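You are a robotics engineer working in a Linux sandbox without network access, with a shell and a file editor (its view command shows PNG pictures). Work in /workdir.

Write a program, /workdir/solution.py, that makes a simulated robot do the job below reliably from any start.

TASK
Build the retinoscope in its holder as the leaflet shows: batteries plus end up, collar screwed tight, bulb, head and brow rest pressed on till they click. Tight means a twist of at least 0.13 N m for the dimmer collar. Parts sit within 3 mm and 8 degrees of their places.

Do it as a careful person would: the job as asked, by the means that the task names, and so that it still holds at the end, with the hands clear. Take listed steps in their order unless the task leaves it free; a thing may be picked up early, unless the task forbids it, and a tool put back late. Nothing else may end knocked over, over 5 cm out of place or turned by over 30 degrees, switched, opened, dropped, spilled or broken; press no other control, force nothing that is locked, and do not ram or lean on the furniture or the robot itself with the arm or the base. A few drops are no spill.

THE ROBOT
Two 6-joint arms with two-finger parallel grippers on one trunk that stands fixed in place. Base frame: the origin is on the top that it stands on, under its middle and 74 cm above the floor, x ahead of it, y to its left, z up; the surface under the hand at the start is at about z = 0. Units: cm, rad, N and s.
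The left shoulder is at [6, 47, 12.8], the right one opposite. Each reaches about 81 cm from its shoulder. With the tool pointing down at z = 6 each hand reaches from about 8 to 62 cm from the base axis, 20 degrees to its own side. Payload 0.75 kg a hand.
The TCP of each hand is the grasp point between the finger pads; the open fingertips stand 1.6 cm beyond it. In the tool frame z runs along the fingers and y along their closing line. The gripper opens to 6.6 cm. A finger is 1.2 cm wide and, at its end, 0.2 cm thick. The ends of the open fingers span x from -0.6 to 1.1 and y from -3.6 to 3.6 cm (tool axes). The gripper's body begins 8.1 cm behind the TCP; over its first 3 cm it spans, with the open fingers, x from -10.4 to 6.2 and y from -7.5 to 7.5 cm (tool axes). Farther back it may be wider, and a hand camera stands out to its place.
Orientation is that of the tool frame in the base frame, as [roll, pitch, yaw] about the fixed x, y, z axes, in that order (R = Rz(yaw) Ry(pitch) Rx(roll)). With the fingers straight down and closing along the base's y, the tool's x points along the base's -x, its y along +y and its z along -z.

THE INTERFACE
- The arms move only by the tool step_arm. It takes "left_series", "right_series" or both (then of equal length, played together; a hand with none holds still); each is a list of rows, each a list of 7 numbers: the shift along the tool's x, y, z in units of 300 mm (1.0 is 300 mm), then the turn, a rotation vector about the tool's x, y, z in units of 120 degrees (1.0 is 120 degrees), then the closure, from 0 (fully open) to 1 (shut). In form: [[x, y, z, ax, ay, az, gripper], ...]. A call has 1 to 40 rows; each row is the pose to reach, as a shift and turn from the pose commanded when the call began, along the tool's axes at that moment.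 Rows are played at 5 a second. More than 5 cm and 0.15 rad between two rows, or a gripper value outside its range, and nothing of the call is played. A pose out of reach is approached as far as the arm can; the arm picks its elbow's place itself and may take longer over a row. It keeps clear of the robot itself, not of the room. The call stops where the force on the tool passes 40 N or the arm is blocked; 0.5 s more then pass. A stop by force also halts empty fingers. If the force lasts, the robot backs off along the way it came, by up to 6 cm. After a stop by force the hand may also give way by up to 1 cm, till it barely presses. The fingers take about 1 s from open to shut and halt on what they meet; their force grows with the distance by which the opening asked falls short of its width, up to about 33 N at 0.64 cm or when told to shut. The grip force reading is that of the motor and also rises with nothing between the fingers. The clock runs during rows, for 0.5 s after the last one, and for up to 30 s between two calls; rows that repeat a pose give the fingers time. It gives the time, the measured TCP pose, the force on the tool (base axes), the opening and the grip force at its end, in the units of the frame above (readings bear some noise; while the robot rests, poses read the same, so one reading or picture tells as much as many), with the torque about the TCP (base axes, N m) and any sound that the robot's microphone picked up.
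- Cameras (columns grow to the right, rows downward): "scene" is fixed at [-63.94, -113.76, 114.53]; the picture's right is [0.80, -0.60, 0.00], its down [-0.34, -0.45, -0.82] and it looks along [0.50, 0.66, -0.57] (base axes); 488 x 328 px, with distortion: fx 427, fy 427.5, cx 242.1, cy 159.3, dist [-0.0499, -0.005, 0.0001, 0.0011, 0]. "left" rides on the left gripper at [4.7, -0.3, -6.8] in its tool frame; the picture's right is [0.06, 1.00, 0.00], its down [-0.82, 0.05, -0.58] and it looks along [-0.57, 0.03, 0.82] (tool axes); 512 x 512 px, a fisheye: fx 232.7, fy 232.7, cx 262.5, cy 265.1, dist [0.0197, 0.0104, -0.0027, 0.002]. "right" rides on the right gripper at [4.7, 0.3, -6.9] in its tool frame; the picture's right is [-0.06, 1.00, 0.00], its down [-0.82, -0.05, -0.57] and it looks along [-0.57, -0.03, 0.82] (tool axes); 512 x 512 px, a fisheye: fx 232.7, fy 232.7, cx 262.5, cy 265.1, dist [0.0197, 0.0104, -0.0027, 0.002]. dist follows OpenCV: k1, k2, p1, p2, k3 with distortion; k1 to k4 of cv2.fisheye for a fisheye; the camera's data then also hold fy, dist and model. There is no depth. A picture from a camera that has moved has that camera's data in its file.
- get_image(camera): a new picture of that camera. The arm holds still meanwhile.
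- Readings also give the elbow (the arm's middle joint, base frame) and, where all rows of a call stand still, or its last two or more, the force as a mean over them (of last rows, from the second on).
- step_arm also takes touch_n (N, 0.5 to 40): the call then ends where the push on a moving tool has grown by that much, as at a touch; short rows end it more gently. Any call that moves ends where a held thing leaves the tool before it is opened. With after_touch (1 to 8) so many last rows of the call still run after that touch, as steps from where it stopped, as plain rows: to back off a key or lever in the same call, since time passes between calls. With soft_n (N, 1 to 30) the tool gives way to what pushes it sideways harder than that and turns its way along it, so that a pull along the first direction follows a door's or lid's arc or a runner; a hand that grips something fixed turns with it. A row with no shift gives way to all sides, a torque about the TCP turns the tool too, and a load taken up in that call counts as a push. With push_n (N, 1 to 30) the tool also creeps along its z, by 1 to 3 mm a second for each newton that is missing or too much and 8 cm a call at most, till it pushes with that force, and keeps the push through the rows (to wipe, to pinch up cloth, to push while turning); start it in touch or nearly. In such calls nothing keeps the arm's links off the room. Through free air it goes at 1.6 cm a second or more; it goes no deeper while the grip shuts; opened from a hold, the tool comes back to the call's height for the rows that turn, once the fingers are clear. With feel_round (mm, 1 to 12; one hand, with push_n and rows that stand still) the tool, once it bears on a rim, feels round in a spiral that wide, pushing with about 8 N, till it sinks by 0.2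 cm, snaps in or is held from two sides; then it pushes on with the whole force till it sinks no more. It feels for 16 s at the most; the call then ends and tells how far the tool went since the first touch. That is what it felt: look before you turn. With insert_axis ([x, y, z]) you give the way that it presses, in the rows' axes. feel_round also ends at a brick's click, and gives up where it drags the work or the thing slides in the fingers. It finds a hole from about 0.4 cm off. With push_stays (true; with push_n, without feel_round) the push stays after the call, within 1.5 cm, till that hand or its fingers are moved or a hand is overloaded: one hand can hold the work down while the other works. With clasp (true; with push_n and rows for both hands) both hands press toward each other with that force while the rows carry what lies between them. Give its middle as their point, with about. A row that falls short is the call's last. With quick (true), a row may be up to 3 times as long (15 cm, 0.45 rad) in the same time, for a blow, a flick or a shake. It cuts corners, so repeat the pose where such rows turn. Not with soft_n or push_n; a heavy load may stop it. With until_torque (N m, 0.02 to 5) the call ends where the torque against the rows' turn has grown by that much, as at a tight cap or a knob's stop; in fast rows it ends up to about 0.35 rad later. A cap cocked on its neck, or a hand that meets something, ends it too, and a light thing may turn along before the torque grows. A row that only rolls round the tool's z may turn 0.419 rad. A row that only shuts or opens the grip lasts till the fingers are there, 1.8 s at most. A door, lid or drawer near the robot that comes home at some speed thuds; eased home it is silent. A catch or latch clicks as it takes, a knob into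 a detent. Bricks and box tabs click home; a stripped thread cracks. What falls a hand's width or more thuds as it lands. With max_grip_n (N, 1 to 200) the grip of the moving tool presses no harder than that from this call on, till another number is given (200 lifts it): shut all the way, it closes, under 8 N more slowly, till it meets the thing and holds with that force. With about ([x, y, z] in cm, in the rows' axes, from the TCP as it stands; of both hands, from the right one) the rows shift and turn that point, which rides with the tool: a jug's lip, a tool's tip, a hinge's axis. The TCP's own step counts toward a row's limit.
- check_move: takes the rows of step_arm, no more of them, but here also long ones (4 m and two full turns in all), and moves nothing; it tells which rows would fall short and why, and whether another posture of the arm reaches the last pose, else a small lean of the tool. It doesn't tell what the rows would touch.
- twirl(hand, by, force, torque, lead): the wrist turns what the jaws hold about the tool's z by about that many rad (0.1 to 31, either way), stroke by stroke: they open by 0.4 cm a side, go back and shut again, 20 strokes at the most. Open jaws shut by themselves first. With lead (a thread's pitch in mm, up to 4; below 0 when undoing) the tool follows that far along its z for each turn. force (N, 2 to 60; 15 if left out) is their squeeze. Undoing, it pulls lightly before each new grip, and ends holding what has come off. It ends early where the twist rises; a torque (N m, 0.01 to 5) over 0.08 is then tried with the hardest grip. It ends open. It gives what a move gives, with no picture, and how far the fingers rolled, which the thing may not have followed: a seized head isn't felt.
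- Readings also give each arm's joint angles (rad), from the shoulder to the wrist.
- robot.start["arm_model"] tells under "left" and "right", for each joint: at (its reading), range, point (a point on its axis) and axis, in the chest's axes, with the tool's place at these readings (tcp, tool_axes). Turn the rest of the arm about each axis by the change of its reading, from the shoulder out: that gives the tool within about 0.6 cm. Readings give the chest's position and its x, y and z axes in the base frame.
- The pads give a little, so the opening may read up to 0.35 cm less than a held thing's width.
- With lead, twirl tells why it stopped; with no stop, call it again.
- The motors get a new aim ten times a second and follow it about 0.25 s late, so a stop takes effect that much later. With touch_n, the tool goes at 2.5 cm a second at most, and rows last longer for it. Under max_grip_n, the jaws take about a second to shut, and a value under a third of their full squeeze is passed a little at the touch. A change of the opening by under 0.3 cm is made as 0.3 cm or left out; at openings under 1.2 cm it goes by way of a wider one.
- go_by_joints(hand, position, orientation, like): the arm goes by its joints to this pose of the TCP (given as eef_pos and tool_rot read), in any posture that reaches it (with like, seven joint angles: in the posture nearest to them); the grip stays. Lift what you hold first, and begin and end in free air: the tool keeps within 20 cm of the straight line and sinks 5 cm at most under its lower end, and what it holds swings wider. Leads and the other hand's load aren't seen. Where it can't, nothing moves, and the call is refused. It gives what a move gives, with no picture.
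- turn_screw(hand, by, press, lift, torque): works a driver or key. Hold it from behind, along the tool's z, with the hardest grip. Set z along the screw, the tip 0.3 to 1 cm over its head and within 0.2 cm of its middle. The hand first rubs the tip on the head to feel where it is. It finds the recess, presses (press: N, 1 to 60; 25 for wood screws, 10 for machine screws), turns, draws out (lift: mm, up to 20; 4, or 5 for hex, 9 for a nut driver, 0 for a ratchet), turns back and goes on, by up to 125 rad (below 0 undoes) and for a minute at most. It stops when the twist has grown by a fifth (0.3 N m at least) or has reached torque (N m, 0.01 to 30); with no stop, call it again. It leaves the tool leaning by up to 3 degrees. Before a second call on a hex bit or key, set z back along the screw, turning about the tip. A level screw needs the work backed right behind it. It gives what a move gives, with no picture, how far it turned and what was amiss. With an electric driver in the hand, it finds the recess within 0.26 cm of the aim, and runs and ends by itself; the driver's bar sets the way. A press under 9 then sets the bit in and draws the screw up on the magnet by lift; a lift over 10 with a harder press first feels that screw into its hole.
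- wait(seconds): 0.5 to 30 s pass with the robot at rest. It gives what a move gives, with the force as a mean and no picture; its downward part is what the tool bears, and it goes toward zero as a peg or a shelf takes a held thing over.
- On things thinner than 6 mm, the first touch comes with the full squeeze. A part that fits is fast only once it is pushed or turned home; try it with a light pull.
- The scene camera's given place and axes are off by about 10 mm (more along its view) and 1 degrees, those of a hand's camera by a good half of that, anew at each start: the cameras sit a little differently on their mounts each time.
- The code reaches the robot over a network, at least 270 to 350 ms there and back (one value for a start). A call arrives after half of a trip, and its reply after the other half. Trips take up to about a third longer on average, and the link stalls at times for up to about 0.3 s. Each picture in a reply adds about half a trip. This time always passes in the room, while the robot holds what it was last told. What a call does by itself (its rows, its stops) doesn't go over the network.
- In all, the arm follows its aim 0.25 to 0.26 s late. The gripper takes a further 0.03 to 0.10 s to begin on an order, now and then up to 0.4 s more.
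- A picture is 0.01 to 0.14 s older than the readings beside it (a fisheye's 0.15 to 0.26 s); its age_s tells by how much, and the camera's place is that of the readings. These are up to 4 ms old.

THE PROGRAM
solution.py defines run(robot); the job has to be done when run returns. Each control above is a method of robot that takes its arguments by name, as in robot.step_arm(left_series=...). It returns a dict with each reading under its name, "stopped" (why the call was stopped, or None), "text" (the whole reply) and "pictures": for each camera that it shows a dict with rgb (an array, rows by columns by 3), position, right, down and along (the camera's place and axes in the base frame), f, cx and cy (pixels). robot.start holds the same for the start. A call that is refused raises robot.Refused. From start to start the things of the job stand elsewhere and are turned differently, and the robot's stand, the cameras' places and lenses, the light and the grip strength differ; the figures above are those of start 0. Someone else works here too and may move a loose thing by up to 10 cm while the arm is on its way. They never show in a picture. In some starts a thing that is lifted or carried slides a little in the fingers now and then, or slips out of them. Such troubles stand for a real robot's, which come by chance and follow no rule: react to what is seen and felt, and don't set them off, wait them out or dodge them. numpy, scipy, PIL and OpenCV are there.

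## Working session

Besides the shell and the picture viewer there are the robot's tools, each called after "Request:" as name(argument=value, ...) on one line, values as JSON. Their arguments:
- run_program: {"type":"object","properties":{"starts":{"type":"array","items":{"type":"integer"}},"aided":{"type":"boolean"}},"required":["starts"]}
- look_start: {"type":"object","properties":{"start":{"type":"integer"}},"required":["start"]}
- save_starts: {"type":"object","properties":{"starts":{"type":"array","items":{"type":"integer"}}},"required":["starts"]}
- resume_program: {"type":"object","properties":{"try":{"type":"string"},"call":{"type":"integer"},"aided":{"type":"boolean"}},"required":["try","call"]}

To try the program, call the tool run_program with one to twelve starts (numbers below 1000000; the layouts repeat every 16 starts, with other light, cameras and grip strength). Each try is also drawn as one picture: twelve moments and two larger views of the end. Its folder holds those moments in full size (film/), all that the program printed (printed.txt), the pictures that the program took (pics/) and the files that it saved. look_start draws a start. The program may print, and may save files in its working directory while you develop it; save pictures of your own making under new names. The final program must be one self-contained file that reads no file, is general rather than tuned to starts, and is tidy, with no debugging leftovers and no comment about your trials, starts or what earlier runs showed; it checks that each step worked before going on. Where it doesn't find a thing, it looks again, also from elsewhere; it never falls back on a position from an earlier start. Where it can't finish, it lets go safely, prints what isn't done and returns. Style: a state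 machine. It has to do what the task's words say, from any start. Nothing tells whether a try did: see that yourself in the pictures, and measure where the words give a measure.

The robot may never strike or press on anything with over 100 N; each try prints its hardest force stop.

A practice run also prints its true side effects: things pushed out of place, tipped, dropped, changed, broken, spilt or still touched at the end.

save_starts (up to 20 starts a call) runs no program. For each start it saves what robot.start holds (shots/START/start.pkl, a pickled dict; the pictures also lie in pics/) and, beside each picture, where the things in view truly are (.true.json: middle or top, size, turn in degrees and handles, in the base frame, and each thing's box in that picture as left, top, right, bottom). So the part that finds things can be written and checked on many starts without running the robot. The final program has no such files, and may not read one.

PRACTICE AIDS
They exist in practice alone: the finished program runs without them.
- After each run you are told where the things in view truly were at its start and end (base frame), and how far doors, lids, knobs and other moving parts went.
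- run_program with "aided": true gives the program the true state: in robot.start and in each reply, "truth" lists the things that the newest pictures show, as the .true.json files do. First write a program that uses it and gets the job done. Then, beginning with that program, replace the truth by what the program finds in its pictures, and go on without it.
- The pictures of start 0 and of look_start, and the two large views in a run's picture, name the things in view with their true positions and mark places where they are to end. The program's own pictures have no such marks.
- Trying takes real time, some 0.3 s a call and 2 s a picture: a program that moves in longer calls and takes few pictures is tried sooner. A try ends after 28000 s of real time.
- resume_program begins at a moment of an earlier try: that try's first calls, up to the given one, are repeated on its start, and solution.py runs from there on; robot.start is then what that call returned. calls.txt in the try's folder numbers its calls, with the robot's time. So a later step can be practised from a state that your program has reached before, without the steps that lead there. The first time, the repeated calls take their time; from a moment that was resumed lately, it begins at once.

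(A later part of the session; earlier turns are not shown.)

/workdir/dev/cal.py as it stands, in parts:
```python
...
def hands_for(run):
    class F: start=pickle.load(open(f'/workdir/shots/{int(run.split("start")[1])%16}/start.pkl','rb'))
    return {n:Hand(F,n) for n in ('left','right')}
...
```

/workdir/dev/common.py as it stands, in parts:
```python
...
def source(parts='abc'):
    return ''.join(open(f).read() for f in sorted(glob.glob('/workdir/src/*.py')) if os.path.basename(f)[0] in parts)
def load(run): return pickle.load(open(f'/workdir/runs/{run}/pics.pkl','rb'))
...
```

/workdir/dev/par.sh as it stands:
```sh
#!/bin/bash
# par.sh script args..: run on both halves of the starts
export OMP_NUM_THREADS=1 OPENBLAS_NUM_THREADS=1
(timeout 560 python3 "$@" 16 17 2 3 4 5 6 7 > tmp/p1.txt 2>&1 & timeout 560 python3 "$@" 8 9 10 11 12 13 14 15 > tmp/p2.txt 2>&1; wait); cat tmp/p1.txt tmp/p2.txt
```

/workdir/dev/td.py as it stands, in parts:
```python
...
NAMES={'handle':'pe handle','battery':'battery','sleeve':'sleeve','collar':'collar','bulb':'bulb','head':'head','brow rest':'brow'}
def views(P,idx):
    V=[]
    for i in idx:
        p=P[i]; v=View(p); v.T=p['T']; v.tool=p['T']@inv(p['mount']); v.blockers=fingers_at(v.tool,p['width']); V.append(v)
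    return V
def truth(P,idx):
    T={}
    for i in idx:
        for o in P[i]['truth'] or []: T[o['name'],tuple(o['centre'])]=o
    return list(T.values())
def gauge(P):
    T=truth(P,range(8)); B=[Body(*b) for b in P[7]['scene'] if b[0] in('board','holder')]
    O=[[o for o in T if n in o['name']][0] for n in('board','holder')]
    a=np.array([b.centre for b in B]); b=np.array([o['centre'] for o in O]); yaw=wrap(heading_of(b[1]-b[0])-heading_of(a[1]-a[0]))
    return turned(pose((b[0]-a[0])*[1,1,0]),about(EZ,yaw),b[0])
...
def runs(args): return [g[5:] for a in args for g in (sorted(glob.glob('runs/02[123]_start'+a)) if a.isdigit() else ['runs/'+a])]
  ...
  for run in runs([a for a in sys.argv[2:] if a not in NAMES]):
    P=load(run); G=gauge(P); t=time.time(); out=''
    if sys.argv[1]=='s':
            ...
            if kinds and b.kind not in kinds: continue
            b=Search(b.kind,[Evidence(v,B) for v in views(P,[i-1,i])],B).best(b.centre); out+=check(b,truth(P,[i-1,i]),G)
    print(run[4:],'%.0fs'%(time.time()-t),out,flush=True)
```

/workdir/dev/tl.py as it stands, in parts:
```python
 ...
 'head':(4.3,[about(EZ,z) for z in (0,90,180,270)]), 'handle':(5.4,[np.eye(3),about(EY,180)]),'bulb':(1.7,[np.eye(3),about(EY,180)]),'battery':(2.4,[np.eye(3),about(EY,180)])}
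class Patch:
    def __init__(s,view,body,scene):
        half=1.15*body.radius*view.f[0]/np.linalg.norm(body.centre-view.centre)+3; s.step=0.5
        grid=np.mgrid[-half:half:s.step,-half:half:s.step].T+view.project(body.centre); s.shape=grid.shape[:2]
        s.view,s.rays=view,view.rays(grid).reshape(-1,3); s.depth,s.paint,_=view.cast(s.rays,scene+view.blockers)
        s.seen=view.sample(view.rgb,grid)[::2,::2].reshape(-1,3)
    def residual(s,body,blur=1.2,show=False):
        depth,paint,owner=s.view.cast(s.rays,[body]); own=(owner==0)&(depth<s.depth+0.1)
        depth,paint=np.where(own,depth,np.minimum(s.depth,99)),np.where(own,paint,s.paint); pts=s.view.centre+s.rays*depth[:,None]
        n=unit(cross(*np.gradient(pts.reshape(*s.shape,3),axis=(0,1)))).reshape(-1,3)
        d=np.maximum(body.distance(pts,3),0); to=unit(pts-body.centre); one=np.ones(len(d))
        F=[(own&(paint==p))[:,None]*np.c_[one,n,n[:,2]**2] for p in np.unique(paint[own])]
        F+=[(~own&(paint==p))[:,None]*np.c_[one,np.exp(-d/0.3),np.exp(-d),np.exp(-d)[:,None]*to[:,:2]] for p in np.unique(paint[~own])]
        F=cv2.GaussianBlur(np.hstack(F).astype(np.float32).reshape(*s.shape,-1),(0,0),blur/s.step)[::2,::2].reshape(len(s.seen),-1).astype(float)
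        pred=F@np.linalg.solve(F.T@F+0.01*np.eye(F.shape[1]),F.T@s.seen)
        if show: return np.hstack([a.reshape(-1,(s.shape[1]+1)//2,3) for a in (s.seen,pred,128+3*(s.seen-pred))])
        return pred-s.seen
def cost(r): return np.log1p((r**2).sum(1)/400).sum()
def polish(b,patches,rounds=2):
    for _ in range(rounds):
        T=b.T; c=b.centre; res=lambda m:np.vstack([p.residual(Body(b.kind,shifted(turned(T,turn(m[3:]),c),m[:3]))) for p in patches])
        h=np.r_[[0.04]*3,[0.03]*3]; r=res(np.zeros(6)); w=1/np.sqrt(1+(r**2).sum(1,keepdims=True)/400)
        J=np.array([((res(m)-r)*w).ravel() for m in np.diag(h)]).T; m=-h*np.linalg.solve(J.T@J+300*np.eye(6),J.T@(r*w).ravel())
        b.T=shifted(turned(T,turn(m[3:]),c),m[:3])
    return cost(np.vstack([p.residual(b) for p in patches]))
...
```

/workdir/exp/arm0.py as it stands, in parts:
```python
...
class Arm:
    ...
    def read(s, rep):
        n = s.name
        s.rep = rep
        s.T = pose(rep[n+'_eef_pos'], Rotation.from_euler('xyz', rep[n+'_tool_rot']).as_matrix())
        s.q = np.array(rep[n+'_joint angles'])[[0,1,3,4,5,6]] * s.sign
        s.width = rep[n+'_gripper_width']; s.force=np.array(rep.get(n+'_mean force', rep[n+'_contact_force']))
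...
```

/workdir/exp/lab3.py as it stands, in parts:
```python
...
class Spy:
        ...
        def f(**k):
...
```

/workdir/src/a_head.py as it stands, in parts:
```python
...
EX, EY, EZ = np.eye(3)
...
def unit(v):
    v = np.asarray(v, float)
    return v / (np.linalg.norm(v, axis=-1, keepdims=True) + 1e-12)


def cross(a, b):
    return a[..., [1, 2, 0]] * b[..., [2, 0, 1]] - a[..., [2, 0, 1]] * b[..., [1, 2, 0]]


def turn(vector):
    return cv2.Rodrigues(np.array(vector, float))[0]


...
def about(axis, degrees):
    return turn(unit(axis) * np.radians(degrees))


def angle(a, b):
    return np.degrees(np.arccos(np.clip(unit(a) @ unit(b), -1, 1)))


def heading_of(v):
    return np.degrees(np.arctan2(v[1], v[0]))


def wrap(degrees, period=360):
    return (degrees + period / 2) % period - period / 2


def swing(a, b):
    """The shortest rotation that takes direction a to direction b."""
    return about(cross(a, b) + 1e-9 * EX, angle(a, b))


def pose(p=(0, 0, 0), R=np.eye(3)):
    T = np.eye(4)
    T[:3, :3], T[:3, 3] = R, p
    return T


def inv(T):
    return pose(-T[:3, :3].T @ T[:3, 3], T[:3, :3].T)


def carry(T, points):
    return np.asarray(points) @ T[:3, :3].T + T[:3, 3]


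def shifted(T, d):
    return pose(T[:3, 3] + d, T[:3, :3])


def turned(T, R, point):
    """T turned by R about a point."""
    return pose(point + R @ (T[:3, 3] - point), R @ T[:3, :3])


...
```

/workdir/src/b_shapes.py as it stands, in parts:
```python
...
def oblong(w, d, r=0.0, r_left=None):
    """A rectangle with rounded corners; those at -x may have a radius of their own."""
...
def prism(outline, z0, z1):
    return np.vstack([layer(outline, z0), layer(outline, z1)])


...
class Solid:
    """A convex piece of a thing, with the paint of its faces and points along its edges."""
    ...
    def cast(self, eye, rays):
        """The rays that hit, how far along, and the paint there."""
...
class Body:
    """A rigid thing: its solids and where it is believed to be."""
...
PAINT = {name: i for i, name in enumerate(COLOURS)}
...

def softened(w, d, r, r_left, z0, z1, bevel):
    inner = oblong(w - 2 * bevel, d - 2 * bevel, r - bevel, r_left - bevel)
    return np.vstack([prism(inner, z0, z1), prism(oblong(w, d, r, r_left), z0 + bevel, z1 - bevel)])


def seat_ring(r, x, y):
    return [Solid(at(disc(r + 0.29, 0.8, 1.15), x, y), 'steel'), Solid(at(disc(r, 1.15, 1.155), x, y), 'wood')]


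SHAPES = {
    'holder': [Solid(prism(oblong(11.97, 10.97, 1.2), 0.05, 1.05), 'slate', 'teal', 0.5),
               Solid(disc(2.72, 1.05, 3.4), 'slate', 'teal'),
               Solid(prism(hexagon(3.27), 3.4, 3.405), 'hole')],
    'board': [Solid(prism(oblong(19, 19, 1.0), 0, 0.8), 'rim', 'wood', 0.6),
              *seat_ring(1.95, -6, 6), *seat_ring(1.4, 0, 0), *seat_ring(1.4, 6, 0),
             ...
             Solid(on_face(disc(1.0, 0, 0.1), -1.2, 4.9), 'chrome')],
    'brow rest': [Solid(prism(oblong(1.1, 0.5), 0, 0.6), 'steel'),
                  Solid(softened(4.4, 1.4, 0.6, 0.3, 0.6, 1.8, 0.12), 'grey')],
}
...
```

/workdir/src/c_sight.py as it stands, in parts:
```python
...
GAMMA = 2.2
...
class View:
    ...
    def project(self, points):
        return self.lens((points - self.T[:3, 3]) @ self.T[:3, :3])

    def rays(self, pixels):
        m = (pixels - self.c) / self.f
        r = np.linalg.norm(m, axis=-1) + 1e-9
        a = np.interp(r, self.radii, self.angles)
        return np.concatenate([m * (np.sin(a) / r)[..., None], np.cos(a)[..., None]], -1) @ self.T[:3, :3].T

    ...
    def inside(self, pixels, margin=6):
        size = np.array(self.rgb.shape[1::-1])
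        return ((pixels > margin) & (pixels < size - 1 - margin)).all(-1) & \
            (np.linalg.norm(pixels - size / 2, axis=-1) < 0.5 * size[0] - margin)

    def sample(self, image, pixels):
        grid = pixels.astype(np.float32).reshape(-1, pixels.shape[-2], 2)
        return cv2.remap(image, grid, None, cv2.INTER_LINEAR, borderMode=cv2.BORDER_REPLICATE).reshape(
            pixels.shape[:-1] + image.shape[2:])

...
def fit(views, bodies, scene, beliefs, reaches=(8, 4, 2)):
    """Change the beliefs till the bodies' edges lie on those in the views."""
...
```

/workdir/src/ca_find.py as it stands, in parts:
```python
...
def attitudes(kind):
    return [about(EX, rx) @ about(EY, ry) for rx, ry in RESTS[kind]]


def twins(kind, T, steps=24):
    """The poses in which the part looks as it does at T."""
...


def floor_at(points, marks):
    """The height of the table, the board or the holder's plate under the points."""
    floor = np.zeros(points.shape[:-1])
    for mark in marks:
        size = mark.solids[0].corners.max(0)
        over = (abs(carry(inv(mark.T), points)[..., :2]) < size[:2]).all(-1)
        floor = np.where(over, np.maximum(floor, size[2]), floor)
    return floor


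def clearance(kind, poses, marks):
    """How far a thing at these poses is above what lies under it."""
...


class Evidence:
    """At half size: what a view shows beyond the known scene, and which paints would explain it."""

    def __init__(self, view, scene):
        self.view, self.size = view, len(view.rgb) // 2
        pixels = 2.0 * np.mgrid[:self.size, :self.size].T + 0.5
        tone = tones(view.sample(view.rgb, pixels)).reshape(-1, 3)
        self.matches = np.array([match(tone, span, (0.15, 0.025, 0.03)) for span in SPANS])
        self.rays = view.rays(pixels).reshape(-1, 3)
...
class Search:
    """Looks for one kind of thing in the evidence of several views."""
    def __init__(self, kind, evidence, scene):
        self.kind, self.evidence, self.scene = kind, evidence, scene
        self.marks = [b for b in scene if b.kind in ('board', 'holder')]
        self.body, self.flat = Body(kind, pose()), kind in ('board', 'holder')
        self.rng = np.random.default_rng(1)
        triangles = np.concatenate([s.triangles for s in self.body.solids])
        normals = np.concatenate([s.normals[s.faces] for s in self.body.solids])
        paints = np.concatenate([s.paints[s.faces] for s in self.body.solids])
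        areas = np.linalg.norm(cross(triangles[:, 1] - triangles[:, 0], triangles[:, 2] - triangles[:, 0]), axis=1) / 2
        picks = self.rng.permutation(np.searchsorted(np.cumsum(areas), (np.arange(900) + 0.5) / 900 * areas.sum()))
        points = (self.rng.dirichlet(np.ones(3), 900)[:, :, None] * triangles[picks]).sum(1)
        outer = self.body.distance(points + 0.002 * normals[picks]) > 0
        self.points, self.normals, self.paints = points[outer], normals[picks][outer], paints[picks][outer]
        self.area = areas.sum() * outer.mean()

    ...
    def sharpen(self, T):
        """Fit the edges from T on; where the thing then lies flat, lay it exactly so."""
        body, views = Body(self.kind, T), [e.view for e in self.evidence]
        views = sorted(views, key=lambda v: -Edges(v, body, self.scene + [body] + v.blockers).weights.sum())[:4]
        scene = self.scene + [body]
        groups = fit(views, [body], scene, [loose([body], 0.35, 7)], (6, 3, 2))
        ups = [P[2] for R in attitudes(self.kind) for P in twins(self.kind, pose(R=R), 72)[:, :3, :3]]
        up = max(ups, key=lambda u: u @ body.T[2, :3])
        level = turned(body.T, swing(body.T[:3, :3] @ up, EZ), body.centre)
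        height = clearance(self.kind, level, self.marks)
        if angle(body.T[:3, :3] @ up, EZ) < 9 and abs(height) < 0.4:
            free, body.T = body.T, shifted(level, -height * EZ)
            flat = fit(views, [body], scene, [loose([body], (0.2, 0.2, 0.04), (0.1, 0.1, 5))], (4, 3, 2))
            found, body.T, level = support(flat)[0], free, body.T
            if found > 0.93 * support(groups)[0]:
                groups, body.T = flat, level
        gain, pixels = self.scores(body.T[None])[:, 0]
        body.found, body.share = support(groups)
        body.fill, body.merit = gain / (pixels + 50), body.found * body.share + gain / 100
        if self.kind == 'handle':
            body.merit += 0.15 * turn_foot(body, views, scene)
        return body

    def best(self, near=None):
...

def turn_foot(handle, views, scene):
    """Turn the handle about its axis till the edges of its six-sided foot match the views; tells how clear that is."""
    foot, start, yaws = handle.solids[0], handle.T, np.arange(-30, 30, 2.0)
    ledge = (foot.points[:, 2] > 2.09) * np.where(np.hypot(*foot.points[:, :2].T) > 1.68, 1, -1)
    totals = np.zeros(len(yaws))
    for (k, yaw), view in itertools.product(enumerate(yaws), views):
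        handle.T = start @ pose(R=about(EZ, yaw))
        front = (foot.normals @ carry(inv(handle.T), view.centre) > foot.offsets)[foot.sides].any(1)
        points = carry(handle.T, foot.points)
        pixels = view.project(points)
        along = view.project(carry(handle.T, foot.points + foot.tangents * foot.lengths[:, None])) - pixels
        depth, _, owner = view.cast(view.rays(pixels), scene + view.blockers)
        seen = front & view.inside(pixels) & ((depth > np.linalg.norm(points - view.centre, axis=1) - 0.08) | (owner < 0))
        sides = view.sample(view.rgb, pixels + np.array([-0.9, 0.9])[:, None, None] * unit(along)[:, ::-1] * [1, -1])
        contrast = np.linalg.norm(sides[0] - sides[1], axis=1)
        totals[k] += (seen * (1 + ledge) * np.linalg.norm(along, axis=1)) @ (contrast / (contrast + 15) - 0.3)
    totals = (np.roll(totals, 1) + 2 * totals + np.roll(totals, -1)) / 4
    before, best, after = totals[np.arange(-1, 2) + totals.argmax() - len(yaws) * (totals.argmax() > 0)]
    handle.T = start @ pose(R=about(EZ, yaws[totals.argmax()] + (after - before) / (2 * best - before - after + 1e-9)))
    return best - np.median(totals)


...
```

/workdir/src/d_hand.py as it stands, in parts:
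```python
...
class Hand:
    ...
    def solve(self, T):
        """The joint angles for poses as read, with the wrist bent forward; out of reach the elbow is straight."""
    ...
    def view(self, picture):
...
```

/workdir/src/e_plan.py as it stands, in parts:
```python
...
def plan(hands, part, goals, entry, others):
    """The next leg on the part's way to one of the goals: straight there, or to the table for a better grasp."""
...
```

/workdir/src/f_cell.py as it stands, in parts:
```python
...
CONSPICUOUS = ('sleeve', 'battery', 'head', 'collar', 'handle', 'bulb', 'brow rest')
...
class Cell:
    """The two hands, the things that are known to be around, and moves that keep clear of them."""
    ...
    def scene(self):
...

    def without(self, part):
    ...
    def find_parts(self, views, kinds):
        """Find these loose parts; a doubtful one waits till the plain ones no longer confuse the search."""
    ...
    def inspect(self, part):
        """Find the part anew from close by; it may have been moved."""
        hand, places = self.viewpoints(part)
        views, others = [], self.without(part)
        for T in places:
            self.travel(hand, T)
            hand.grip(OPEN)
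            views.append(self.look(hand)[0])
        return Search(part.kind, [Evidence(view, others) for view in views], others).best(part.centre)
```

View /workdir/tmp/m8.png

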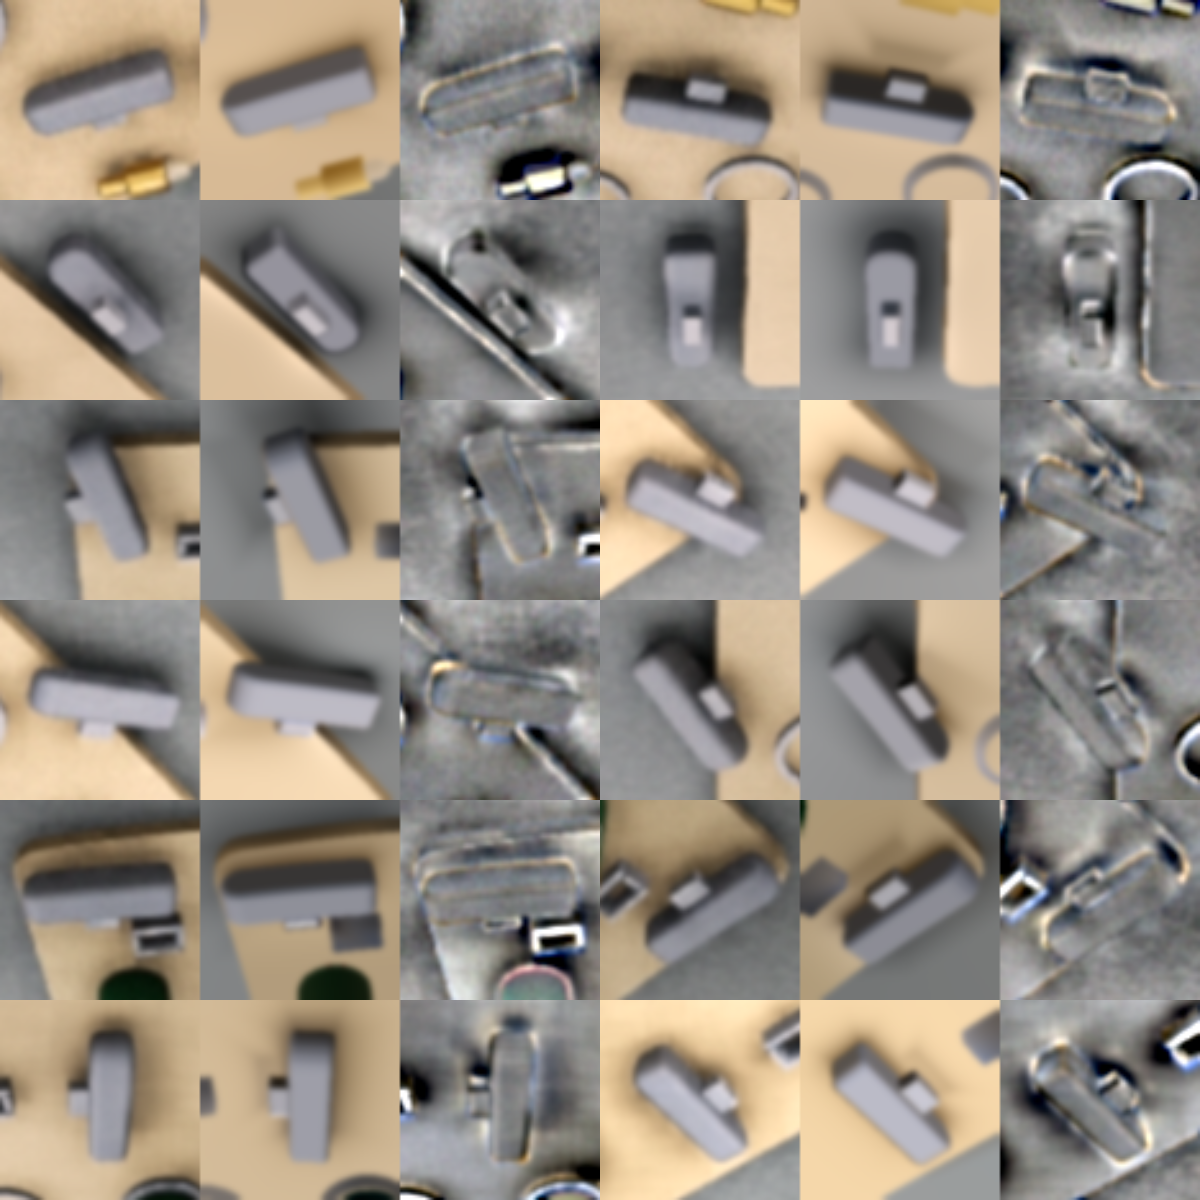

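```bash
cd /workdir && export OMP_NUM_THREADS=1 && python3 - <<'E'
s=open('dev/tl.py').read()
s=s.replace("F=[(own&(paint==p))[:,None]*np.c_[one,n,n[:,2]**2] for p in np.unique(paint[own])]","F=[(own*np.where(paint==PAINT['steel'],PAR['alb'],1))[:,None]*np.c_[one,n,n[:,2]**2,n[:,2]**3]]")
s=s.replace("class Patch:","PAR=dict(alb=1.12,w=4.4,d=1.4,z0=0.6,z1=1.8,r=0.6,rl=0.3,b=0.2,tw=1.1,td=0.5,blur=1.2)\ndef shape():\n    p=PAR; pts=np.vstack([prism(oblong(p['w']-2*i,p['d']-2*i,max(p['r']-i,0.02),max(p['rl']-i,0.02)),p['z0']+j,p['z1']-j) for i,j in ((p['b'],0),(0.3*p['b'],0.3*p['b']),(0,p['b']))])\n    SHAPES['brow rest']=[Solid(prism(oblong(p['tw'],p['td']),0,p['z0']),'steel'),Solid(pts,'grey')]\nclass Patch:")
s=s.replace("blur/s.step","PAR['blur']/s.step")
open('dev/tl.py','w').write(s)
E
cat > dev/tm.py <<'E'
from tl import *
import tl
kind='brow rest'; data=[]
for run in runs(sys.argv[1:]):
    P=load(run); G=gauge(P); i=[i for i in range(9,len(P),2) if P[i]['tag']=='inspect '+kind][0]
    B=[Body(*b) for b in P[i]['scene']]; b=B.pop(P[i]['target']); V=views(P,[i-1,i]); o=[o for o in truth(P,[i-1,i]) if NAMES[kind] in o['name']][0]
    patches=[Patch(v,b,B) for v in V]; C=[]
    for sg in (1,-1):
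        R=about(EZ,o['yaw'])@about(EX,sg*o['tilt']); c=Body(kind,inv(G)@pose(np.array(o['centre'])-R@[0,0,0.9],R)); C.append((polish(c,patches,3),sg,c))
    c=min(C)[2]; data.append((c,patches)); print(run,[round(x[0]) for x in C])
def total(rounds=0):
    shape(); return sum(polish(c,p,rounds) if rounds else cost(np.vstack([q.residual(Body(kind,c.T)) for q in p])) for c,p in data)
for it in range(3):
    for c,p in data: c.solids=SHAPES[kind]
    for k in PAR:
        h={'alb':0.04,'blur':0.12}.get(k,0.04); v=PAR[k]; f=[]
        for d in (-h,0,h): PAR[k]=v+d; f.append(total())
        PAR[k]=v+np.clip(h*(f[0]-f[2])/(2*max(f[0]+f[2]-2*f[1],1e-3)),-2*h,2*h); PAR['r']=min(PAR['r'],PAR['d']/2-0.01)
    shape()
    for c,p in data: c.solids=SHAPES[kind]; polish(c,p,1)
    print(round(total()),{k:round(float(v),2) for k,v in PAR.items()},flush=True)
E
(python3 dev/tm.py 9 10 13 14 15 > tmp/p1.txt & python3 dev/tm.py 2 3 5 8 11 > tmp/p2.txt; wait); cat tmp/p1.txt tmp/p2.txt
```

```text
023_start9 [7409, 7409]
023_start10 [4909, 7548]
023_start13 [7963, 12078]
023_start14 [3461, 3461]
023_start15 [6983, 10414]
29760 {'alb': 1.11, 'w': 4.32, 'd': 1.4, 'z0': 0.6, 'z1': 1.78, 'r': 0.67, 'rl': 0.38, 'b': 0.22, 'tw': 1.08, 'td': 0.58, 'blur': 1.44}
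29025 {'alb': 1.13, 'w': 4.31, 'd': 1.48, 'z0': 0.59, 'z1': 1.78, 'r': 0.71, 'rl': 0.43, 'b': 0.24, 'tw': 1.08, 'td': 0.64, 'blur': 1.66}
28399 {'alb': 1.15, 'w': 4.31, 'd': 1.51, 'z0': 0.58, 'z1': 1.79, 'r': 0.74, 'rl': 0.51, 'b': 0.26, 'tw': 1.11, 'td': 0.72, 'blur': 1.8}
022_start2 [8745, 13013]
022_start3 [4395, 4395]
022_start5 [6000, 6000]
022_start8 [7596, 11826]
023_start11 [6222, 10468]
31021 {'alb': 1.08, 'w': 4.32, 'd': 1.41, 'z0': 0.61, 'z1': 1.82, 'r': 0.66, 'rl': 0.38, 'b': 0.23, 'tw': 1.02, 'td': 0.5, 'blur': 1.44}
30361 {'alb': 1.1, 'w': 4.31, 'd': 1.46, 'z0': 0.61, 'z1': 1.83, 'r': 0.72, 'rl': 0.41, 'b': 0.24, 'tw': 1.04, 'td': 0.51, 'blur': 1.67}
30179 {'alb': 1.12, 'w': 4.33, 'd': 1.47, 'z0': 0.6, 'z1': 1.84, 'r': 0.73, 'rl': 0.49, 'b': 0.25, 'tw': 1.07, 'td': 0.53, 'blur': 1.73}
```

```bash
cd /workdir && export OMP_NUM_THREADS=1 && python3 - <<'E'
s=open('src/b_shapes.py').read()
old=s[s.index("def softened"):s.index("def seat_ring")]
s=s.replace(old,'''def softened(w, d, r, r_left, z0, z1, bevel):
    return np.vstack([prism(oblong(w - 2 * inset, d - 2 * inset, r - inset, r_left - inset), z0 + rise, z1 - rise)
                      for inset, rise in bevel * np.array([(1, 0), (0.3, 0.3), (0, 1)])])


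''')
s=s.replace("Solid(prism(oblong(1.1, 0.5), 0, 0.6), 'steel')","Solid(prism(oblong(1.1, 0.55), 0, 0.6), 'steel')").replace("softened(4.4, 1.4, 0.6, 0.3, 0.6, 1.8, 0.12)","softened(4.38, 1.41, 0.69, 0.36, 0.6, 1.8, 0.22)")
open('src/b_shapes.py','w').write(s)
s=open('src/ca_find.py').read()
new='''class Patch:
    """The pixels of a view around the brow rest, to be compared with a shaded drawing of it."""

    def __init__(self, view, part, scene):
        scale = view.f[0] / np.linalg.norm(part.centre - view.centre)
        grid = np.mgrid[-3.6 * scale:3.6 * scale:0.5, -3.6 * scale:3.6 * scale:0.5].T + view.project(part.centre)
        self.view, self.shape, self.rays = view, grid.shape[:2], view.rays(grid).reshape(-1, 3)
        self.depth, self.paint, _ = view.cast(self.rays, scene + view.blockers)
        around = Body('around', part.T, [Solid(softened(5.4, 2.9, 1.0, 1.0, -0.25, 2.65, 0.9), 'grey', spacing=9)])
        self.keep = (view.inside(grid) & (view.cast(self.rays, [around])[2] == 0).reshape(self.shape))[::2, ::2]
        self.seen = view.sample(view.rgb, grid)[::2, ::2][self.keep] + 5.0

    def misses(self, part):
        """What is left of each pixel's colour, once the light on each surface is chosen to fit."""
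        depth, paint, owner = self.view.cast(self.rays, [part])
        own = (owner == 0) & (depth < self.depth + 0.1)
        points = self.view.centre + self.rays * np.where(own, depth, np.minimum(self.depth, 99))[:, None]
        normals = unit(cross(*np.gradient(points.reshape(*self.shape, 3), axis=(0, 1)))).reshape(-1, 3)
        local = abs(carry(inv(part.T), points) - [0, 0, 1.2])
        shade = np.exp(-np.linalg.norm(np.maximum(local - [1.9, 0.4, 0.4], 0), axis=1))[:, None]
        albedo = own * np.where(paint == PAINT['steel'], 1.3, 1)
        terms = [albedo[:, None] * np.c_[own, normals, normals[:, 2:] ** [2, 3]]]
        ground = np.c_[shade ** [0, 1, 3], shade * unit(points - part.centre)[:, :2]]
        terms += [(~own & (self.paint == k))[:, None] * ground for k in np.unique(self.paint)]
        terms = cv2.GaussianBlur(np.float32(np.hstack(terms)).reshape(*self.shape, -1), (0, 0), 2.8)[::2, ::2][self.keep]
        weighted = terms * (150 / self.seen.mean(1, keepdims=True)) ** GAMMA
        light = np.linalg.solve(weighted.T @ terms + 0.01 * np.eye(terms.shape[1]), weighted.T @ (self.seen / 150) ** GAMMA)
        return (150 * np.maximum(terms @ light, 0) ** (1 / GAMMA) - self.seen) / 20


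def find_tab(part, views, scene):
    """Of the eight poses of the brow rest with nearly one outline, take the one whose drawing is most like the views."""
    patches, steps = [Patch(view, part, scene) for view in views], np.diag([0.04] * 3 + [0.03] * 3)

    def misses(T):
        return np.vstack([patch.misses(Body(part.kind, T)) for patch in patches])

    def moved(T, d):
        return shifted(turned(T, turn(d[3:]), carry(T, 1.2 * EZ)), d[:3])

    def polished(T):
        miss = misses(T)
        weight = (1 + (miss ** 2).sum(1, keepdims=True)) ** -0.5
        J = np.array([((misses(moved(T, d)) - miss) * weight).ravel() for d in steps])
        return moved(T, -1.5 * steps @ np.linalg.solve(J @ J.T + np.eye(6), J @ (miss * weight).ravel()))

    def cost(T):
        return np.log1p((misses(T) ** 2).sum(1)).sum() + 1500 * max(-clearance(part.kind, T, scene[2:4]) - 0.15, 0)

    poses = [part.T @ turned(pose(), about(EZ, z) @ about(EX, x), 1.2 * EZ) for z in (0, 180) for x in (0, 90, 180, 270)]
    for count in (8, 6, 4, 2):
        poses = sorted(map(polished, poses[:count]), key=cost)
        part.tried = getattr(part, 'tried', []) + [[(cost(T), T) for T in poses]]
    part.T = poses[0]


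def turn_foot'''
s=s.replace("def turn_foot",new,1)
open('src/ca_find.py','w').write(s)
E
cat > dev/tl.py <<'E'
from td import *
kind='brow rest'
for run in runs(sys.argv[1:]):
    P=load(run); G=gauge(P); i=[i for i in range(9,len(P),2) if P[i]['tag']=='inspect '+kind][0]
    B=[Body(*b) for b in P[i]['scene']]; b=B.pop(P[i]['target']); V=views(P,[i-1,i]); S=Search(kind,[Evidence(v,B) for v in V],B); best=S.best(b.centre); t=time.time()
    O=[o for o in truth(P,[i-1,i]) if NAMES[kind] in o['name']]
    if not O or best.fill<0.1: continue
    o=O[0]; find_tab(best,V,B); T=best.tried[3]+best.tried[2][2:]
    print(run[9:],'%.0fs'%(time.time()-t),o['tilt'],*['dy%d t%d c%.0f |'%(wrap(heading_of((G@b)[:3,0])-o['yaw']),angle(b[:3,2],EZ),c) for c,b in T],'d%.2f'%np.linalg.norm(carry(G,best.centre)-o['centre']),flush=True)
E
dev/par.sh dev/tl.py
```

```text
16 9s 90 dy0 t93 c4191 | dy179 t95 c4429 | dy-179 t3 c4893 | dy0 t2 c4915 | d0.10
17 9s 90 dy0 t85 c3672 | dy176 t86 c3689 | dy-2 t92 c4579 | dy176 t94 c4783 | d0.23
2 8s 90 dy0 t90 c3836 | dy179 t89 c4129 | dy2 t3 c4905 | dy-177 t3 c5025 | d0.14
3 10s 0 dy0 t0 c1938 | dy-179 t1 c2063 | dy0 t177 c3050 | dy-179 t176 c3120 | d0.12
4 7s 90 dy0 t84 c1570 | dy-179 t84 c1657 | dy0 t2 c2515 | dy-179 t3 c2586 | d0.06
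5 7s 0 dy1 t6 c3948 | dy-178 t8 c4079 | dy1 t177 c4526 | dy-177 t176 c4631 | d0.08
7 8s 90 dy0 t88 c3779 | dy179 t89 c3937 | dy-179 t4 c4844 | dy1 t2 c4845 | d0.09
8 9s 90 dy178 t91 c2432 | dy0 t90 c2449 | dy178 t12 c3261 | dy-1 t13 c3318 | d0.10
9 7s 180 dy0 t174 c4419 | dy179 t172 c4626 | dy0 t14 c5879 | dy179 t15 c6047 | d0.07
10 7s 90 dy0 t85 c1808 | dy-179 t87 c1949 | dy0 t3 c3391 | dy-179 t2 c3403 | d0.12
11 8s 109 dy1 t106 c2332 | dy-178 t107 c2579 | dy1 t22 c3734 | dy-178 t23 c3805 | d0.21
12 8s 90 dy0 t88 c2494 | dy-179 t86 c2605 | dy0 t6 c3786 | dy-179 t6 c3890 | d0.13
13 7s 90 dy1 t88 c3749 | dy179 t89 c3777 | dy1 t4 c5527 | dy-178 t6 c5548 | d0.05
14 7s 0 dy0 t0 c1711 | dy179 t0 c1767 | dy0 t178 c2671 | dy179 t177 c2715 | d0.09
15 8s 90 dy0 t93 c1920 | dy-179 t95 c2087 | dy-179 t6 c2842 | dy0 t7 c2861 | d0.15
```

```bash
cd /workdir && export OMP_NUM_THREADS=1 && python3 - <<'E'
s=open('src/ca_find.py').read()
s=s.replace("        part.tried = getattr(part, 'tried', []) + [[(cost(T), T) for T in poses]]\n","")
s=s.replace("    part.T = poses[0]\n","    flat = laid_flat(part.kind, poses[0], marks_of(scene))\n    part.T = poses[0] if flat is None else flat\n")
s=s.replace("scene[2:4]","marks_of(scene)")
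s=s.replace("self.marks = [b for b in scene if b.kind in ('board', 'holder')]","self.marks = marks_of(scene)")
s=s.replace('''def floor_at(''','''def marks_of(scene):
    return [b for b in scene if b.kind in ('board', 'holder')]


def floor_at(''')
s=s.replace('''class Evidence:''','''def laid_flat(kind, T, marks):
    """The pose next to T in which the thing rests flat on what is under it, if there is one."""
    ups = [P[2] for R in attitudes(kind) for P in twins(kind, pose(R=R), 72)[:, :3, :3]]
    up = T[:3, :3] @ max(ups, key=lambda u: u @ T[2, :3])
    level = turned(T, swing(up, EZ), Body(kind, T).centre)
    height = clearance(kind, level, marks)
    return shifted(level, -height * EZ) if angle(up, EZ) < 9 and abs(height) < 0.4 else None


class Evidence:''')
old=s[s.index("        ups = [P[2] for R in attitudes(self.kind)"):s.index("            flat = fit(views")]
s=s.replace(old,'''        level = laid_flat(self.kind, body.T, self.marks)
        if level is not None:
            free, body.T = body.T, level
''')
open('src/ca_find.py','w').write(s)
s=open('src/f_cell.py').read()
s=s.replace("        return Search(part.kind, [Evidence(view, others) for view in views], others).best(part.centre)","""        found = Search(part.kind, [Evidence(view, others) for view in views], others).best(part.centre)
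        if found.kind == 'brow rest':
            find_tab(found, views, others)
        return found""")
open('src/f_cell.py','w').write(s)
s=open('dev/td.py').read()
s=s.replace("b=Search(b.kind,[Evidence(v,B) for v in views(P,[i-1,i])],B).best(b.centre); out+=","V=views(P,[i-1,i]); b=Search(b.kind,[Evidence(v,B) for v in V],B).best(b.centre)\n            if b.kind=='brow rest': find_tab(b,V,B)\n            LAY.append(b); out+=")
s=s.replace("t=time.time(); out=''","t=time.time(); out=''; LAY=[]")
open('dev/td.py','w').write(s)
E
cat > dev/mklay.py <<'E'
"""true layouts -> tmp/layN.pkl: survey detections snapped to the truth (pose sign resolved by the detection)"""
from td import *
import json
for run in runs(sys.argv[1:]):
    P=load(run); G=gauge(P); n=int(run.split('start')[1])%16; T=truth(P,range(8))
    c=Cell.__new__(Cell); B=[Body(*b) for b in P[7]['scene']]; c.fixtures=B[:2]; c.board,c.holder=B[2:4]; c.stack=[]; V=views(P,range(8))
    c.find_parts(V,['battery']+list(CONSPICUOUS)); out=[(b.kind,G@b.T) for b in c.marks]; msg=''
    for b in c.loose:
        if b.kind=='brow rest':
            i=[i for i in range(9,len(P),2) if P[i]['tag']=='inspect '+b.kind][0]
            if n!=6: find_tab(b,views(P,[i-1,i]),c.without(b))
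        b.T=G@b.T; o=min([o for o in T if NAMES[b.kind] in o['name']],key=lambda o:np.linalg.norm(b.centre-o['centre']))
        if o['tilt']<2: R=about(EZ,o['yaw'])
        elif b.kind in('head','brow rest') and abs(b.T[2,0])<0.5: R=max((about(EZ,o['yaw'])@about(EX,s*o['tilt']) for s in(1,-1)),key=lambda R:R[:,2]@b.axis)
        else:
            ax=b.axis if angle(b.axis,EZ)>3 else about(EZ,o['yaw'])@EX; R=swing(b.axis,about(cross(EZ,ax),o['tilt'])@EZ)@b.T[:3,:3]
        msg+=' %s %.0f'%(b.kind,angle(R[:,2],b.axis))*int(angle(R[:,2],b.axis)>8)
        out.append((b.kind,pose(np.array(o['centre'])-R@b.middle,R)))
    pickle.dump(out,open('tmp/lay%d.pkl'%n,'wb')); print(n,msg)
E
dev/par.sh dev/mklay.py | tr '\n' ';'
cat > dev/tp.py <<'E'
from cal import *
exec(source('ef'))
HOME={'handle':(1.2,2.2),'battery':(9.8,2.2),'collar':(11.3,0.7),'bulb':(13.0,1.0),'sleeve':(12.4,3.8),'head':(14.0,2.3),'brow rest':(20.2,0.6)}
def text(l):
    P=l.start@l.grasp; Q=l.goal@l.grasp; f=lambda T:'%4d/%3d'%(heading_of(cross(T[:3,1],EZ)),np.degrees(np.arctan2(-T[2,0],-T[2,2])))
    return '%s %s->%s w%.1f c%.1f'%(l.hand.name[0],f(P),f(Q),l.width,l.cost)
def layout(n): return [Body(k,T) for k,T in pickle.load(open('tmp/lay%d.pkl'%n,'rb'))]
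if __name__=='__main__':
 kinds=[a for a in sys.argv[1:] if not a.isdigit()]
 for n in [int(a)%16 for a in sys.argv[1:] if a.isdigit()]:
    H=list(hands_for(f'start{n}').values()); B=layout(n); holder=B[1]; fixed=[Body('mast',pose()),Body('leaflet',pose())]
    for kind in ('handle','battery','battery','collar','bulb','sleeve','head','brow rest'):
        part=[b for b in B if b.kind==kind and not hasattr(b,'done')][0]; z,entry=HOME[kind]; t=time.time(); goal=holder.T@pose([0,0,z])
        if not kinds or kind in kinds:
          l=plan(H,part,twins(kind,goal),entry,fixed+[b for b in B if b is not part])
          if kinds or l is None or not l.final or l.cost>5: print(' '.join(('%d %s t%d %.0fs '%(n,kind,angle(part.axis,EZ),time.time()-t)+('NONE' if l is None else text(l)+('' if l.final else '  THEN t%d '%angle(l.goal[:3,2],EZ)+(text(l.then) if l.then else 'stuck')))).split()),flush=True)
        part.T=goal if kind!='battery' else shifted(goal,[0,0,-4]); part.done=1
E
echo; dev/par.sh dev/tp.py
```

```text
0 ;1 ;2 ;3 ;4 ;5 ;6  battery 180 head 171;7  battery 179 head 169;8  bulb 11;9 ;10 ;11  brow rest 9;12  battery 178;13 ;14 ;15  bulb 10;
0 head t91 9s r 102/-26-> 119/ 65 w3.0 c3.6 THEN t0 l 29/ 0->-170/ 0 w2.5 c0.1
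0 brow rest t89 5s r -76/-44-> 89/ 45 w4.4 c4.6 THEN t0 l 89/ 0-> -80/ 0 w4.4 c0.8
1 bulb t89 2s r -5/ 0-> 119/ 0 w1.2 c0.7 THEN t89 r -60/-29-> 45/ 59 w1.2 c4.3
1 head t89 3s r 155/ 50-> -60/-39 w3.0 c1.7 THEN t0 l 29/ 0->-149/ 0 w2.5 c0.1
2 head t91 3s r 17/-36-> 0/ 55 w3.0 c2.3 THEN t0 l 0/ 0-> -14/ 0 w3.0 c0.1
2 brow rest t89 2s r 89/ 0-> 0/ 0 w4.4 c0.9 THEN t89 l 179/-39-> -14/ 50 w4.4 c2.9
3 bulb t89 3s r 138/ 0-> 119/ 0 w1.2 c0.9 THEN t89 r -60/-29-> 50/ 59 w1.2 c4.3
4 brow rest t89 19s r 156/ 0-> 59/ 0 w4.4 c0.9 THEN t89 l 59/-39->-134/ 50 w4.4 c2.9
6 bulb t89 6s r -43/ 19-> -58/-69 w1.2 c5.6
7 bulb t89 4s NONE
7 brow rest t89 3s r -162/-44-> 0/ 45 w4.4 c2.8 THEN t0 r 179/ 30-> 113/ 29 w4.4 c1.6
8 head t91 1s r 74/-46-> 119/ 45 w3.0 c2.1 THEN t0 r 29/ 20-> 71/ 19 w2.5 c0.4
8 brow rest t89 5s r -18/-44-> 29/ 45 w4.4 c3.4 THEN t0 l -150/ 20-> -18/ 20 w4.4 c1.3
9 brow rest t179 1s NONE
10 bulb t90 7s r -154/ 0-> -30/ 0 w1.2 c0.8 THEN t89 r 149/-29-> 39/ 59 w1.2 c4.3
10 brow rest t89 5s r 107/-34-> 89/ 55 w4.4 c3.6 THEN t0 r 0/ 20-> 84/ 19 w1.4 c1.8
11 bulb t89 4s NONE
11 brow rest t108 1s r -58/ -8-> 149/ 10 w4.4 c1.0 THEN t89 l 149/-39->-149/ 50 w4.4 c3.2
12 bulb t97 3s r 39/ -7-> 119/-14 w1.2 c1.2 THEN t89 r -60/-19-> 27/ 69 w1.2 c4.4
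12 brow rest t89 8s r -179/-44-> 119/ 45 w4.4 c2.8 THEN t0 r -60/ 0-> 132/ 0 w4.4 c0.8
13 head t89 2s r 102/ -4-> -30/ -2 w3.0 c0.3 THEN t91 l 149/-36-> -41/ 55 w3.0 c2.2
15 bulb t89 2s r 72/ 5-> -60/ 5 w1.2 c0.9 THEN t89 r -60/-29-> 41/ 59 w1.2 c4.3
```

```bash
cd /workdir
awk '/== bulb/{f=1} f' runs/020_start3/printed.txt | grep -v -E "^     moved|^  #" | cut -c1-210 | tail -52
```

```text
     sleeve d [ 0.02 -0.14  0.02] 1.3 sup 16 0.24 at [15.25  1.15 13.8 ] y110 t2.1 T [15.2,1.1,14.0]|111,1
     bulb d [ 0.02 -0.12 -0.  ] 0.5 sup 10 0.41 at [15.25  1.16 14.54] y123 t0.5 T [15.2,1.1,14.7]|32,1
     sleeve d [ 0.03 -0.07 -0.21] 1.1 sup 21 0.34 at [15.2   1.22 13.8 ] y110 t1.1 T [15.2,1.2,14.0]|111,0
     bulb d [-0.03  0.03 -0.  ] 0.2 sup 2 0.12 at [15.2   1.31 14.54] y123 t0.2 T [15.2,1.3,14.7]|32,0
== head r 0/0->149/0 c0.1 w3.0 tcp [-0.   -0.33  5.  ] final
     head d [ 0.04 -0.08 -0.  ] 1.3 sup 27 0.40 at [ 18.56 -25.12   4.2 ] y91 t0.4 T [18.5,-25.1,4.2]|-89,0
   grasp miss [-0.04 -0.05  0.01] 0.1 F [0.36 0.81 4.67]
   width 2.89 2.89 of 3.0
     head d [-0.05 -0.1  -0.09] 1.5 sup 23 0.29 at [15.2   1.45 21.33] y-120 t1.7 T [15.3,1.4,21.6]|59,1
     sleeve d [-0.06  0.03 -0.  ] 0.3 sup 8 0.31 at [15.17  1.3  13.8 ] y110 t0.3 T [15.2,1.2,14.0]|111,0
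   over off [-0.01  0.04  2.82] rot [ 0.1  -0.16  0.11] F [ 4.4 19.8  6.3] M [-0.23  0.1   0.07] w 2.89
   down off [-0.11 -0.07  1.19] rot [0.33 0.02 0.14] F [ 3.08 15.03  4.05] M [-0.01 -0.04  0.02] w 2.89
      ~760 step_arm {'push_n': 6, 'feel_round': 4} the right went: [0.09, 0.45, -1.23] | stop 3 (right hand): it sank and bears again, or is held from two sides
   felt off [ 0.02  0.53 -0.04] rot [ 1.91 -0.44  0.01] F [0.87 3.46 9.33] M [-0.37 -0.04  0.03] w 2.89
     head d [ 0.01 -0.14 -0.03] 0.8 sup 21 0.28 at [15.15  1.59 17.38] y-120 t2.0 T [15.3,1.5,17.7]|60,2
     sleeve d [ 0.    0.31 -0.  ] 1.4 sup 10 0.59 at [15.24  1.59 13.79] y110 t1.4 T [15.2,1.5,14.0]|110,1
   push 12 off [ 0.07  0.68 -0.13] rot [ 2.93 -1.56 -0.25] F [ 2.    7.56 14.9 ] M [-0.62 -0.11  0.02] w 2.89
   push 18 off [ 0.09  0.84 -0.13] rot [ 4.04 -1.65 -0.29] F [ 1.1   3.8  21.17] M [-0.82 -0.09  0.02] w 2.91
   push 24 off [-0.    1.08 -0.19] rot [ 4.99 -1.79 -0.21] F [ 1.56  4.4  28.62] M [-0.88 -0.08  0.  ] w 2.93
      ~773 step_arm {'push_n': 30} heard: snap
   push 30 off [-0.05  1.33 -0.3 ] rot [ 6.04 -1.97 -0.14] F [ 1.64  6.9  34.84] M [-0.9  -0.1  -0.01] w 2.98
{'stopped': None, 'clock': 773.3, 'chest position': [0.02, -0.0, 12.79], 'chest axes': [[1.0, 0.0, 0.0002], [0.0, 1.0, 0.0], [-0.0002, 0.0, 1.0]], 'heard': 'snap', 'pictures': {}}
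     head d [-0.03 -0.11 -0.05] 6.3 sup 15 0.21 at [14.95  2.18 17.09] y-120 t7.9 T [15.2,2.0,17.6]|60,1
     sleeve d [-0.07  0.33 -0.  ] 1.5 sup 3 0.11 at [15.16  1.61 13.79] y110 t1.5 T [15.2,2.0,14.0]|109,3
   eased off [ 0.2   1.3  -0.33] rot [ 2.04 -7.25 -0.64] F [-1.53 -9.49 14.36] M [-1.34  0.12  0.02] w 3.0
   turn off [ 0.18  1.32 -0.34] rot [ 1.76 -7.68 -3.72] F [ -2.07 -14.01  12.29] M [-0.95  0.19  0.28] w 3.0
      T [15.1,2.2,17.6]|57,2 [15.1,2.0,12.7]|101,4 [15.1,2.1,14.1]|106,4 [15.2,1.3,1.7]|-160,0
     head d [ 0.03  0.02 -0.04] 1.2 sup 6 0.10 at [14.73  1.24 17.38] y-123 t6.6 T [15.3,1.5,17.6]|57,1
     sleeve d [ 0.05  0.16 -0.  ] 0.7 sup 5 0.29 at [15.28  1.44 13.79] y110 t0.7 T [15.3,1.4,14.0]|107,1
== brow rest r 0/0->146/-4 c0.8 w4.4 tcp [-0.   -0.33  1.8 ] final
     brow rest d [-0.04 -0.06 -0.  ] 0.9 sup 16 0.43 at [  6.44 -24.63   1.8 ] y90 t0.0 T [6.5,-24.7,1.8]|-90,0
   grasp miss [-0.03 -0.08  0.03] 0.3 F [-0.12  1.48  4.87]
   width 4.12 4.12 of 4.4
     brow rest d [-0.05 -0.04 -0.27] 4.5 sup 23 0.55 at [15.19  1.32 23.39] y-123 t4.7 T [15.2,1.2,23.7]|57,6
     head d [-0.07  0.02 -0.  ] 0.3 sup 10 0.27 at [15.14  1.31 17.41] y-123 t0.3 T [15.2,1.3,17.6]|57,0
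   over off [-0.05  0.04  1.1 ] rot [ 0.04 -0.03  0.08] F [ 3.  20.8  7.8] M [-0.26 -0.07 -0.04] w 4.28
   down off [-0.04  0.04  0.37] rot [ 0.22 -0.08  0.15] F [ 2.03 19.5   7.95] M [-0.23  0.   -0.03] w 4.28
      ~845 step_arm {'push_n': 6, 'feel_round': 4} the right went: [0.42, -0.13, -0.43]
   felt off [ 0.42 -0.04 -0.17] rot [ 2.45 -0.24  0.77] F [ 0.2   2.75 12.34] M [-0.07 -0.09 -0.04] w 4.29
     brow rest d [-0.08 -0.14 -0.08] 1.4 sup 19 0.52 at [15.38  1.06 20.9 ] y-122 t7.1 T [15.5,0.9,21.4]|58,4
     head d [ 0.09 -0.17 -0.  ] 0.7 sup 8 0.24 at [15.3   1.12 17.41] y-123 t0.7 T [15.4,1.0,17.6]|58,2
   push 12 off [ 0.36 -0.   -0.25] rot [3.49 0.9  0.75] F [-0.03 11.29 17.66] M [-0.37 -0.01 -0.05] w 4.29
   push 18 off [ 0.37 -0.   -0.24] rot [4.62 0.62 1.19] F [-0.27  8.93 23.21] M [-0.54  0.09 -0.01] w 4.29
      ~854 step_arm {'push_n': 24} heard: snap
   push 24 off [ 0.5  -0.04 -2.37] rot [4.31 0.51 1.05] F [ 0.02  7.23 23.5 ] M [-0.54 -0.11 -0.02] w 3.78
{'stopped': None, 'clock': 854.5, 'chest position': [0.02, -0.0, 12.79], 'chest axes': [[1.0, 0.0, 0.0001], [0.0, 1.0, 0.0], [-0.0001, 0.0, 1.0]], 'heard': 'snap', 'pictures': {}}
     brow rest d [ 0.06 -0.17 -0.08] 35.4 sup 1 0.21 at [15.62  1.   18.7 ] y-122 t37.8 T [15.4,0.6,21.3]|58,2
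     head d [-0.04 -0.26  0.  ] 0.9 sup 11 0.12 at [15.17  1.03 17.41] y-123 t0.9 T [15.3,0.7,17.6]|58,2
   eased off [ 0.96 -0.19 -2.31] rot [-15.12 -28.93  -2.91] F [-1.74 -7.2   7.04] M [-0.73 -0.04 -0.06] w 3.76
     brow rest d [ 0.01  0.05 -0.26] 1.7 sup 16 0.40 at [15.05  1.33 20.89] y-122 t5.1 T [15.2,1.3,21.3]|58,0
     head d [-0.12  0.16 -0.  ] 0.7 sup 7 0.24 at [15.09  1.45 17.4 ] y-123 t0.7 T [15.2,1.3,17.6]|58,0
                                                                                                                                                                                                                  
```

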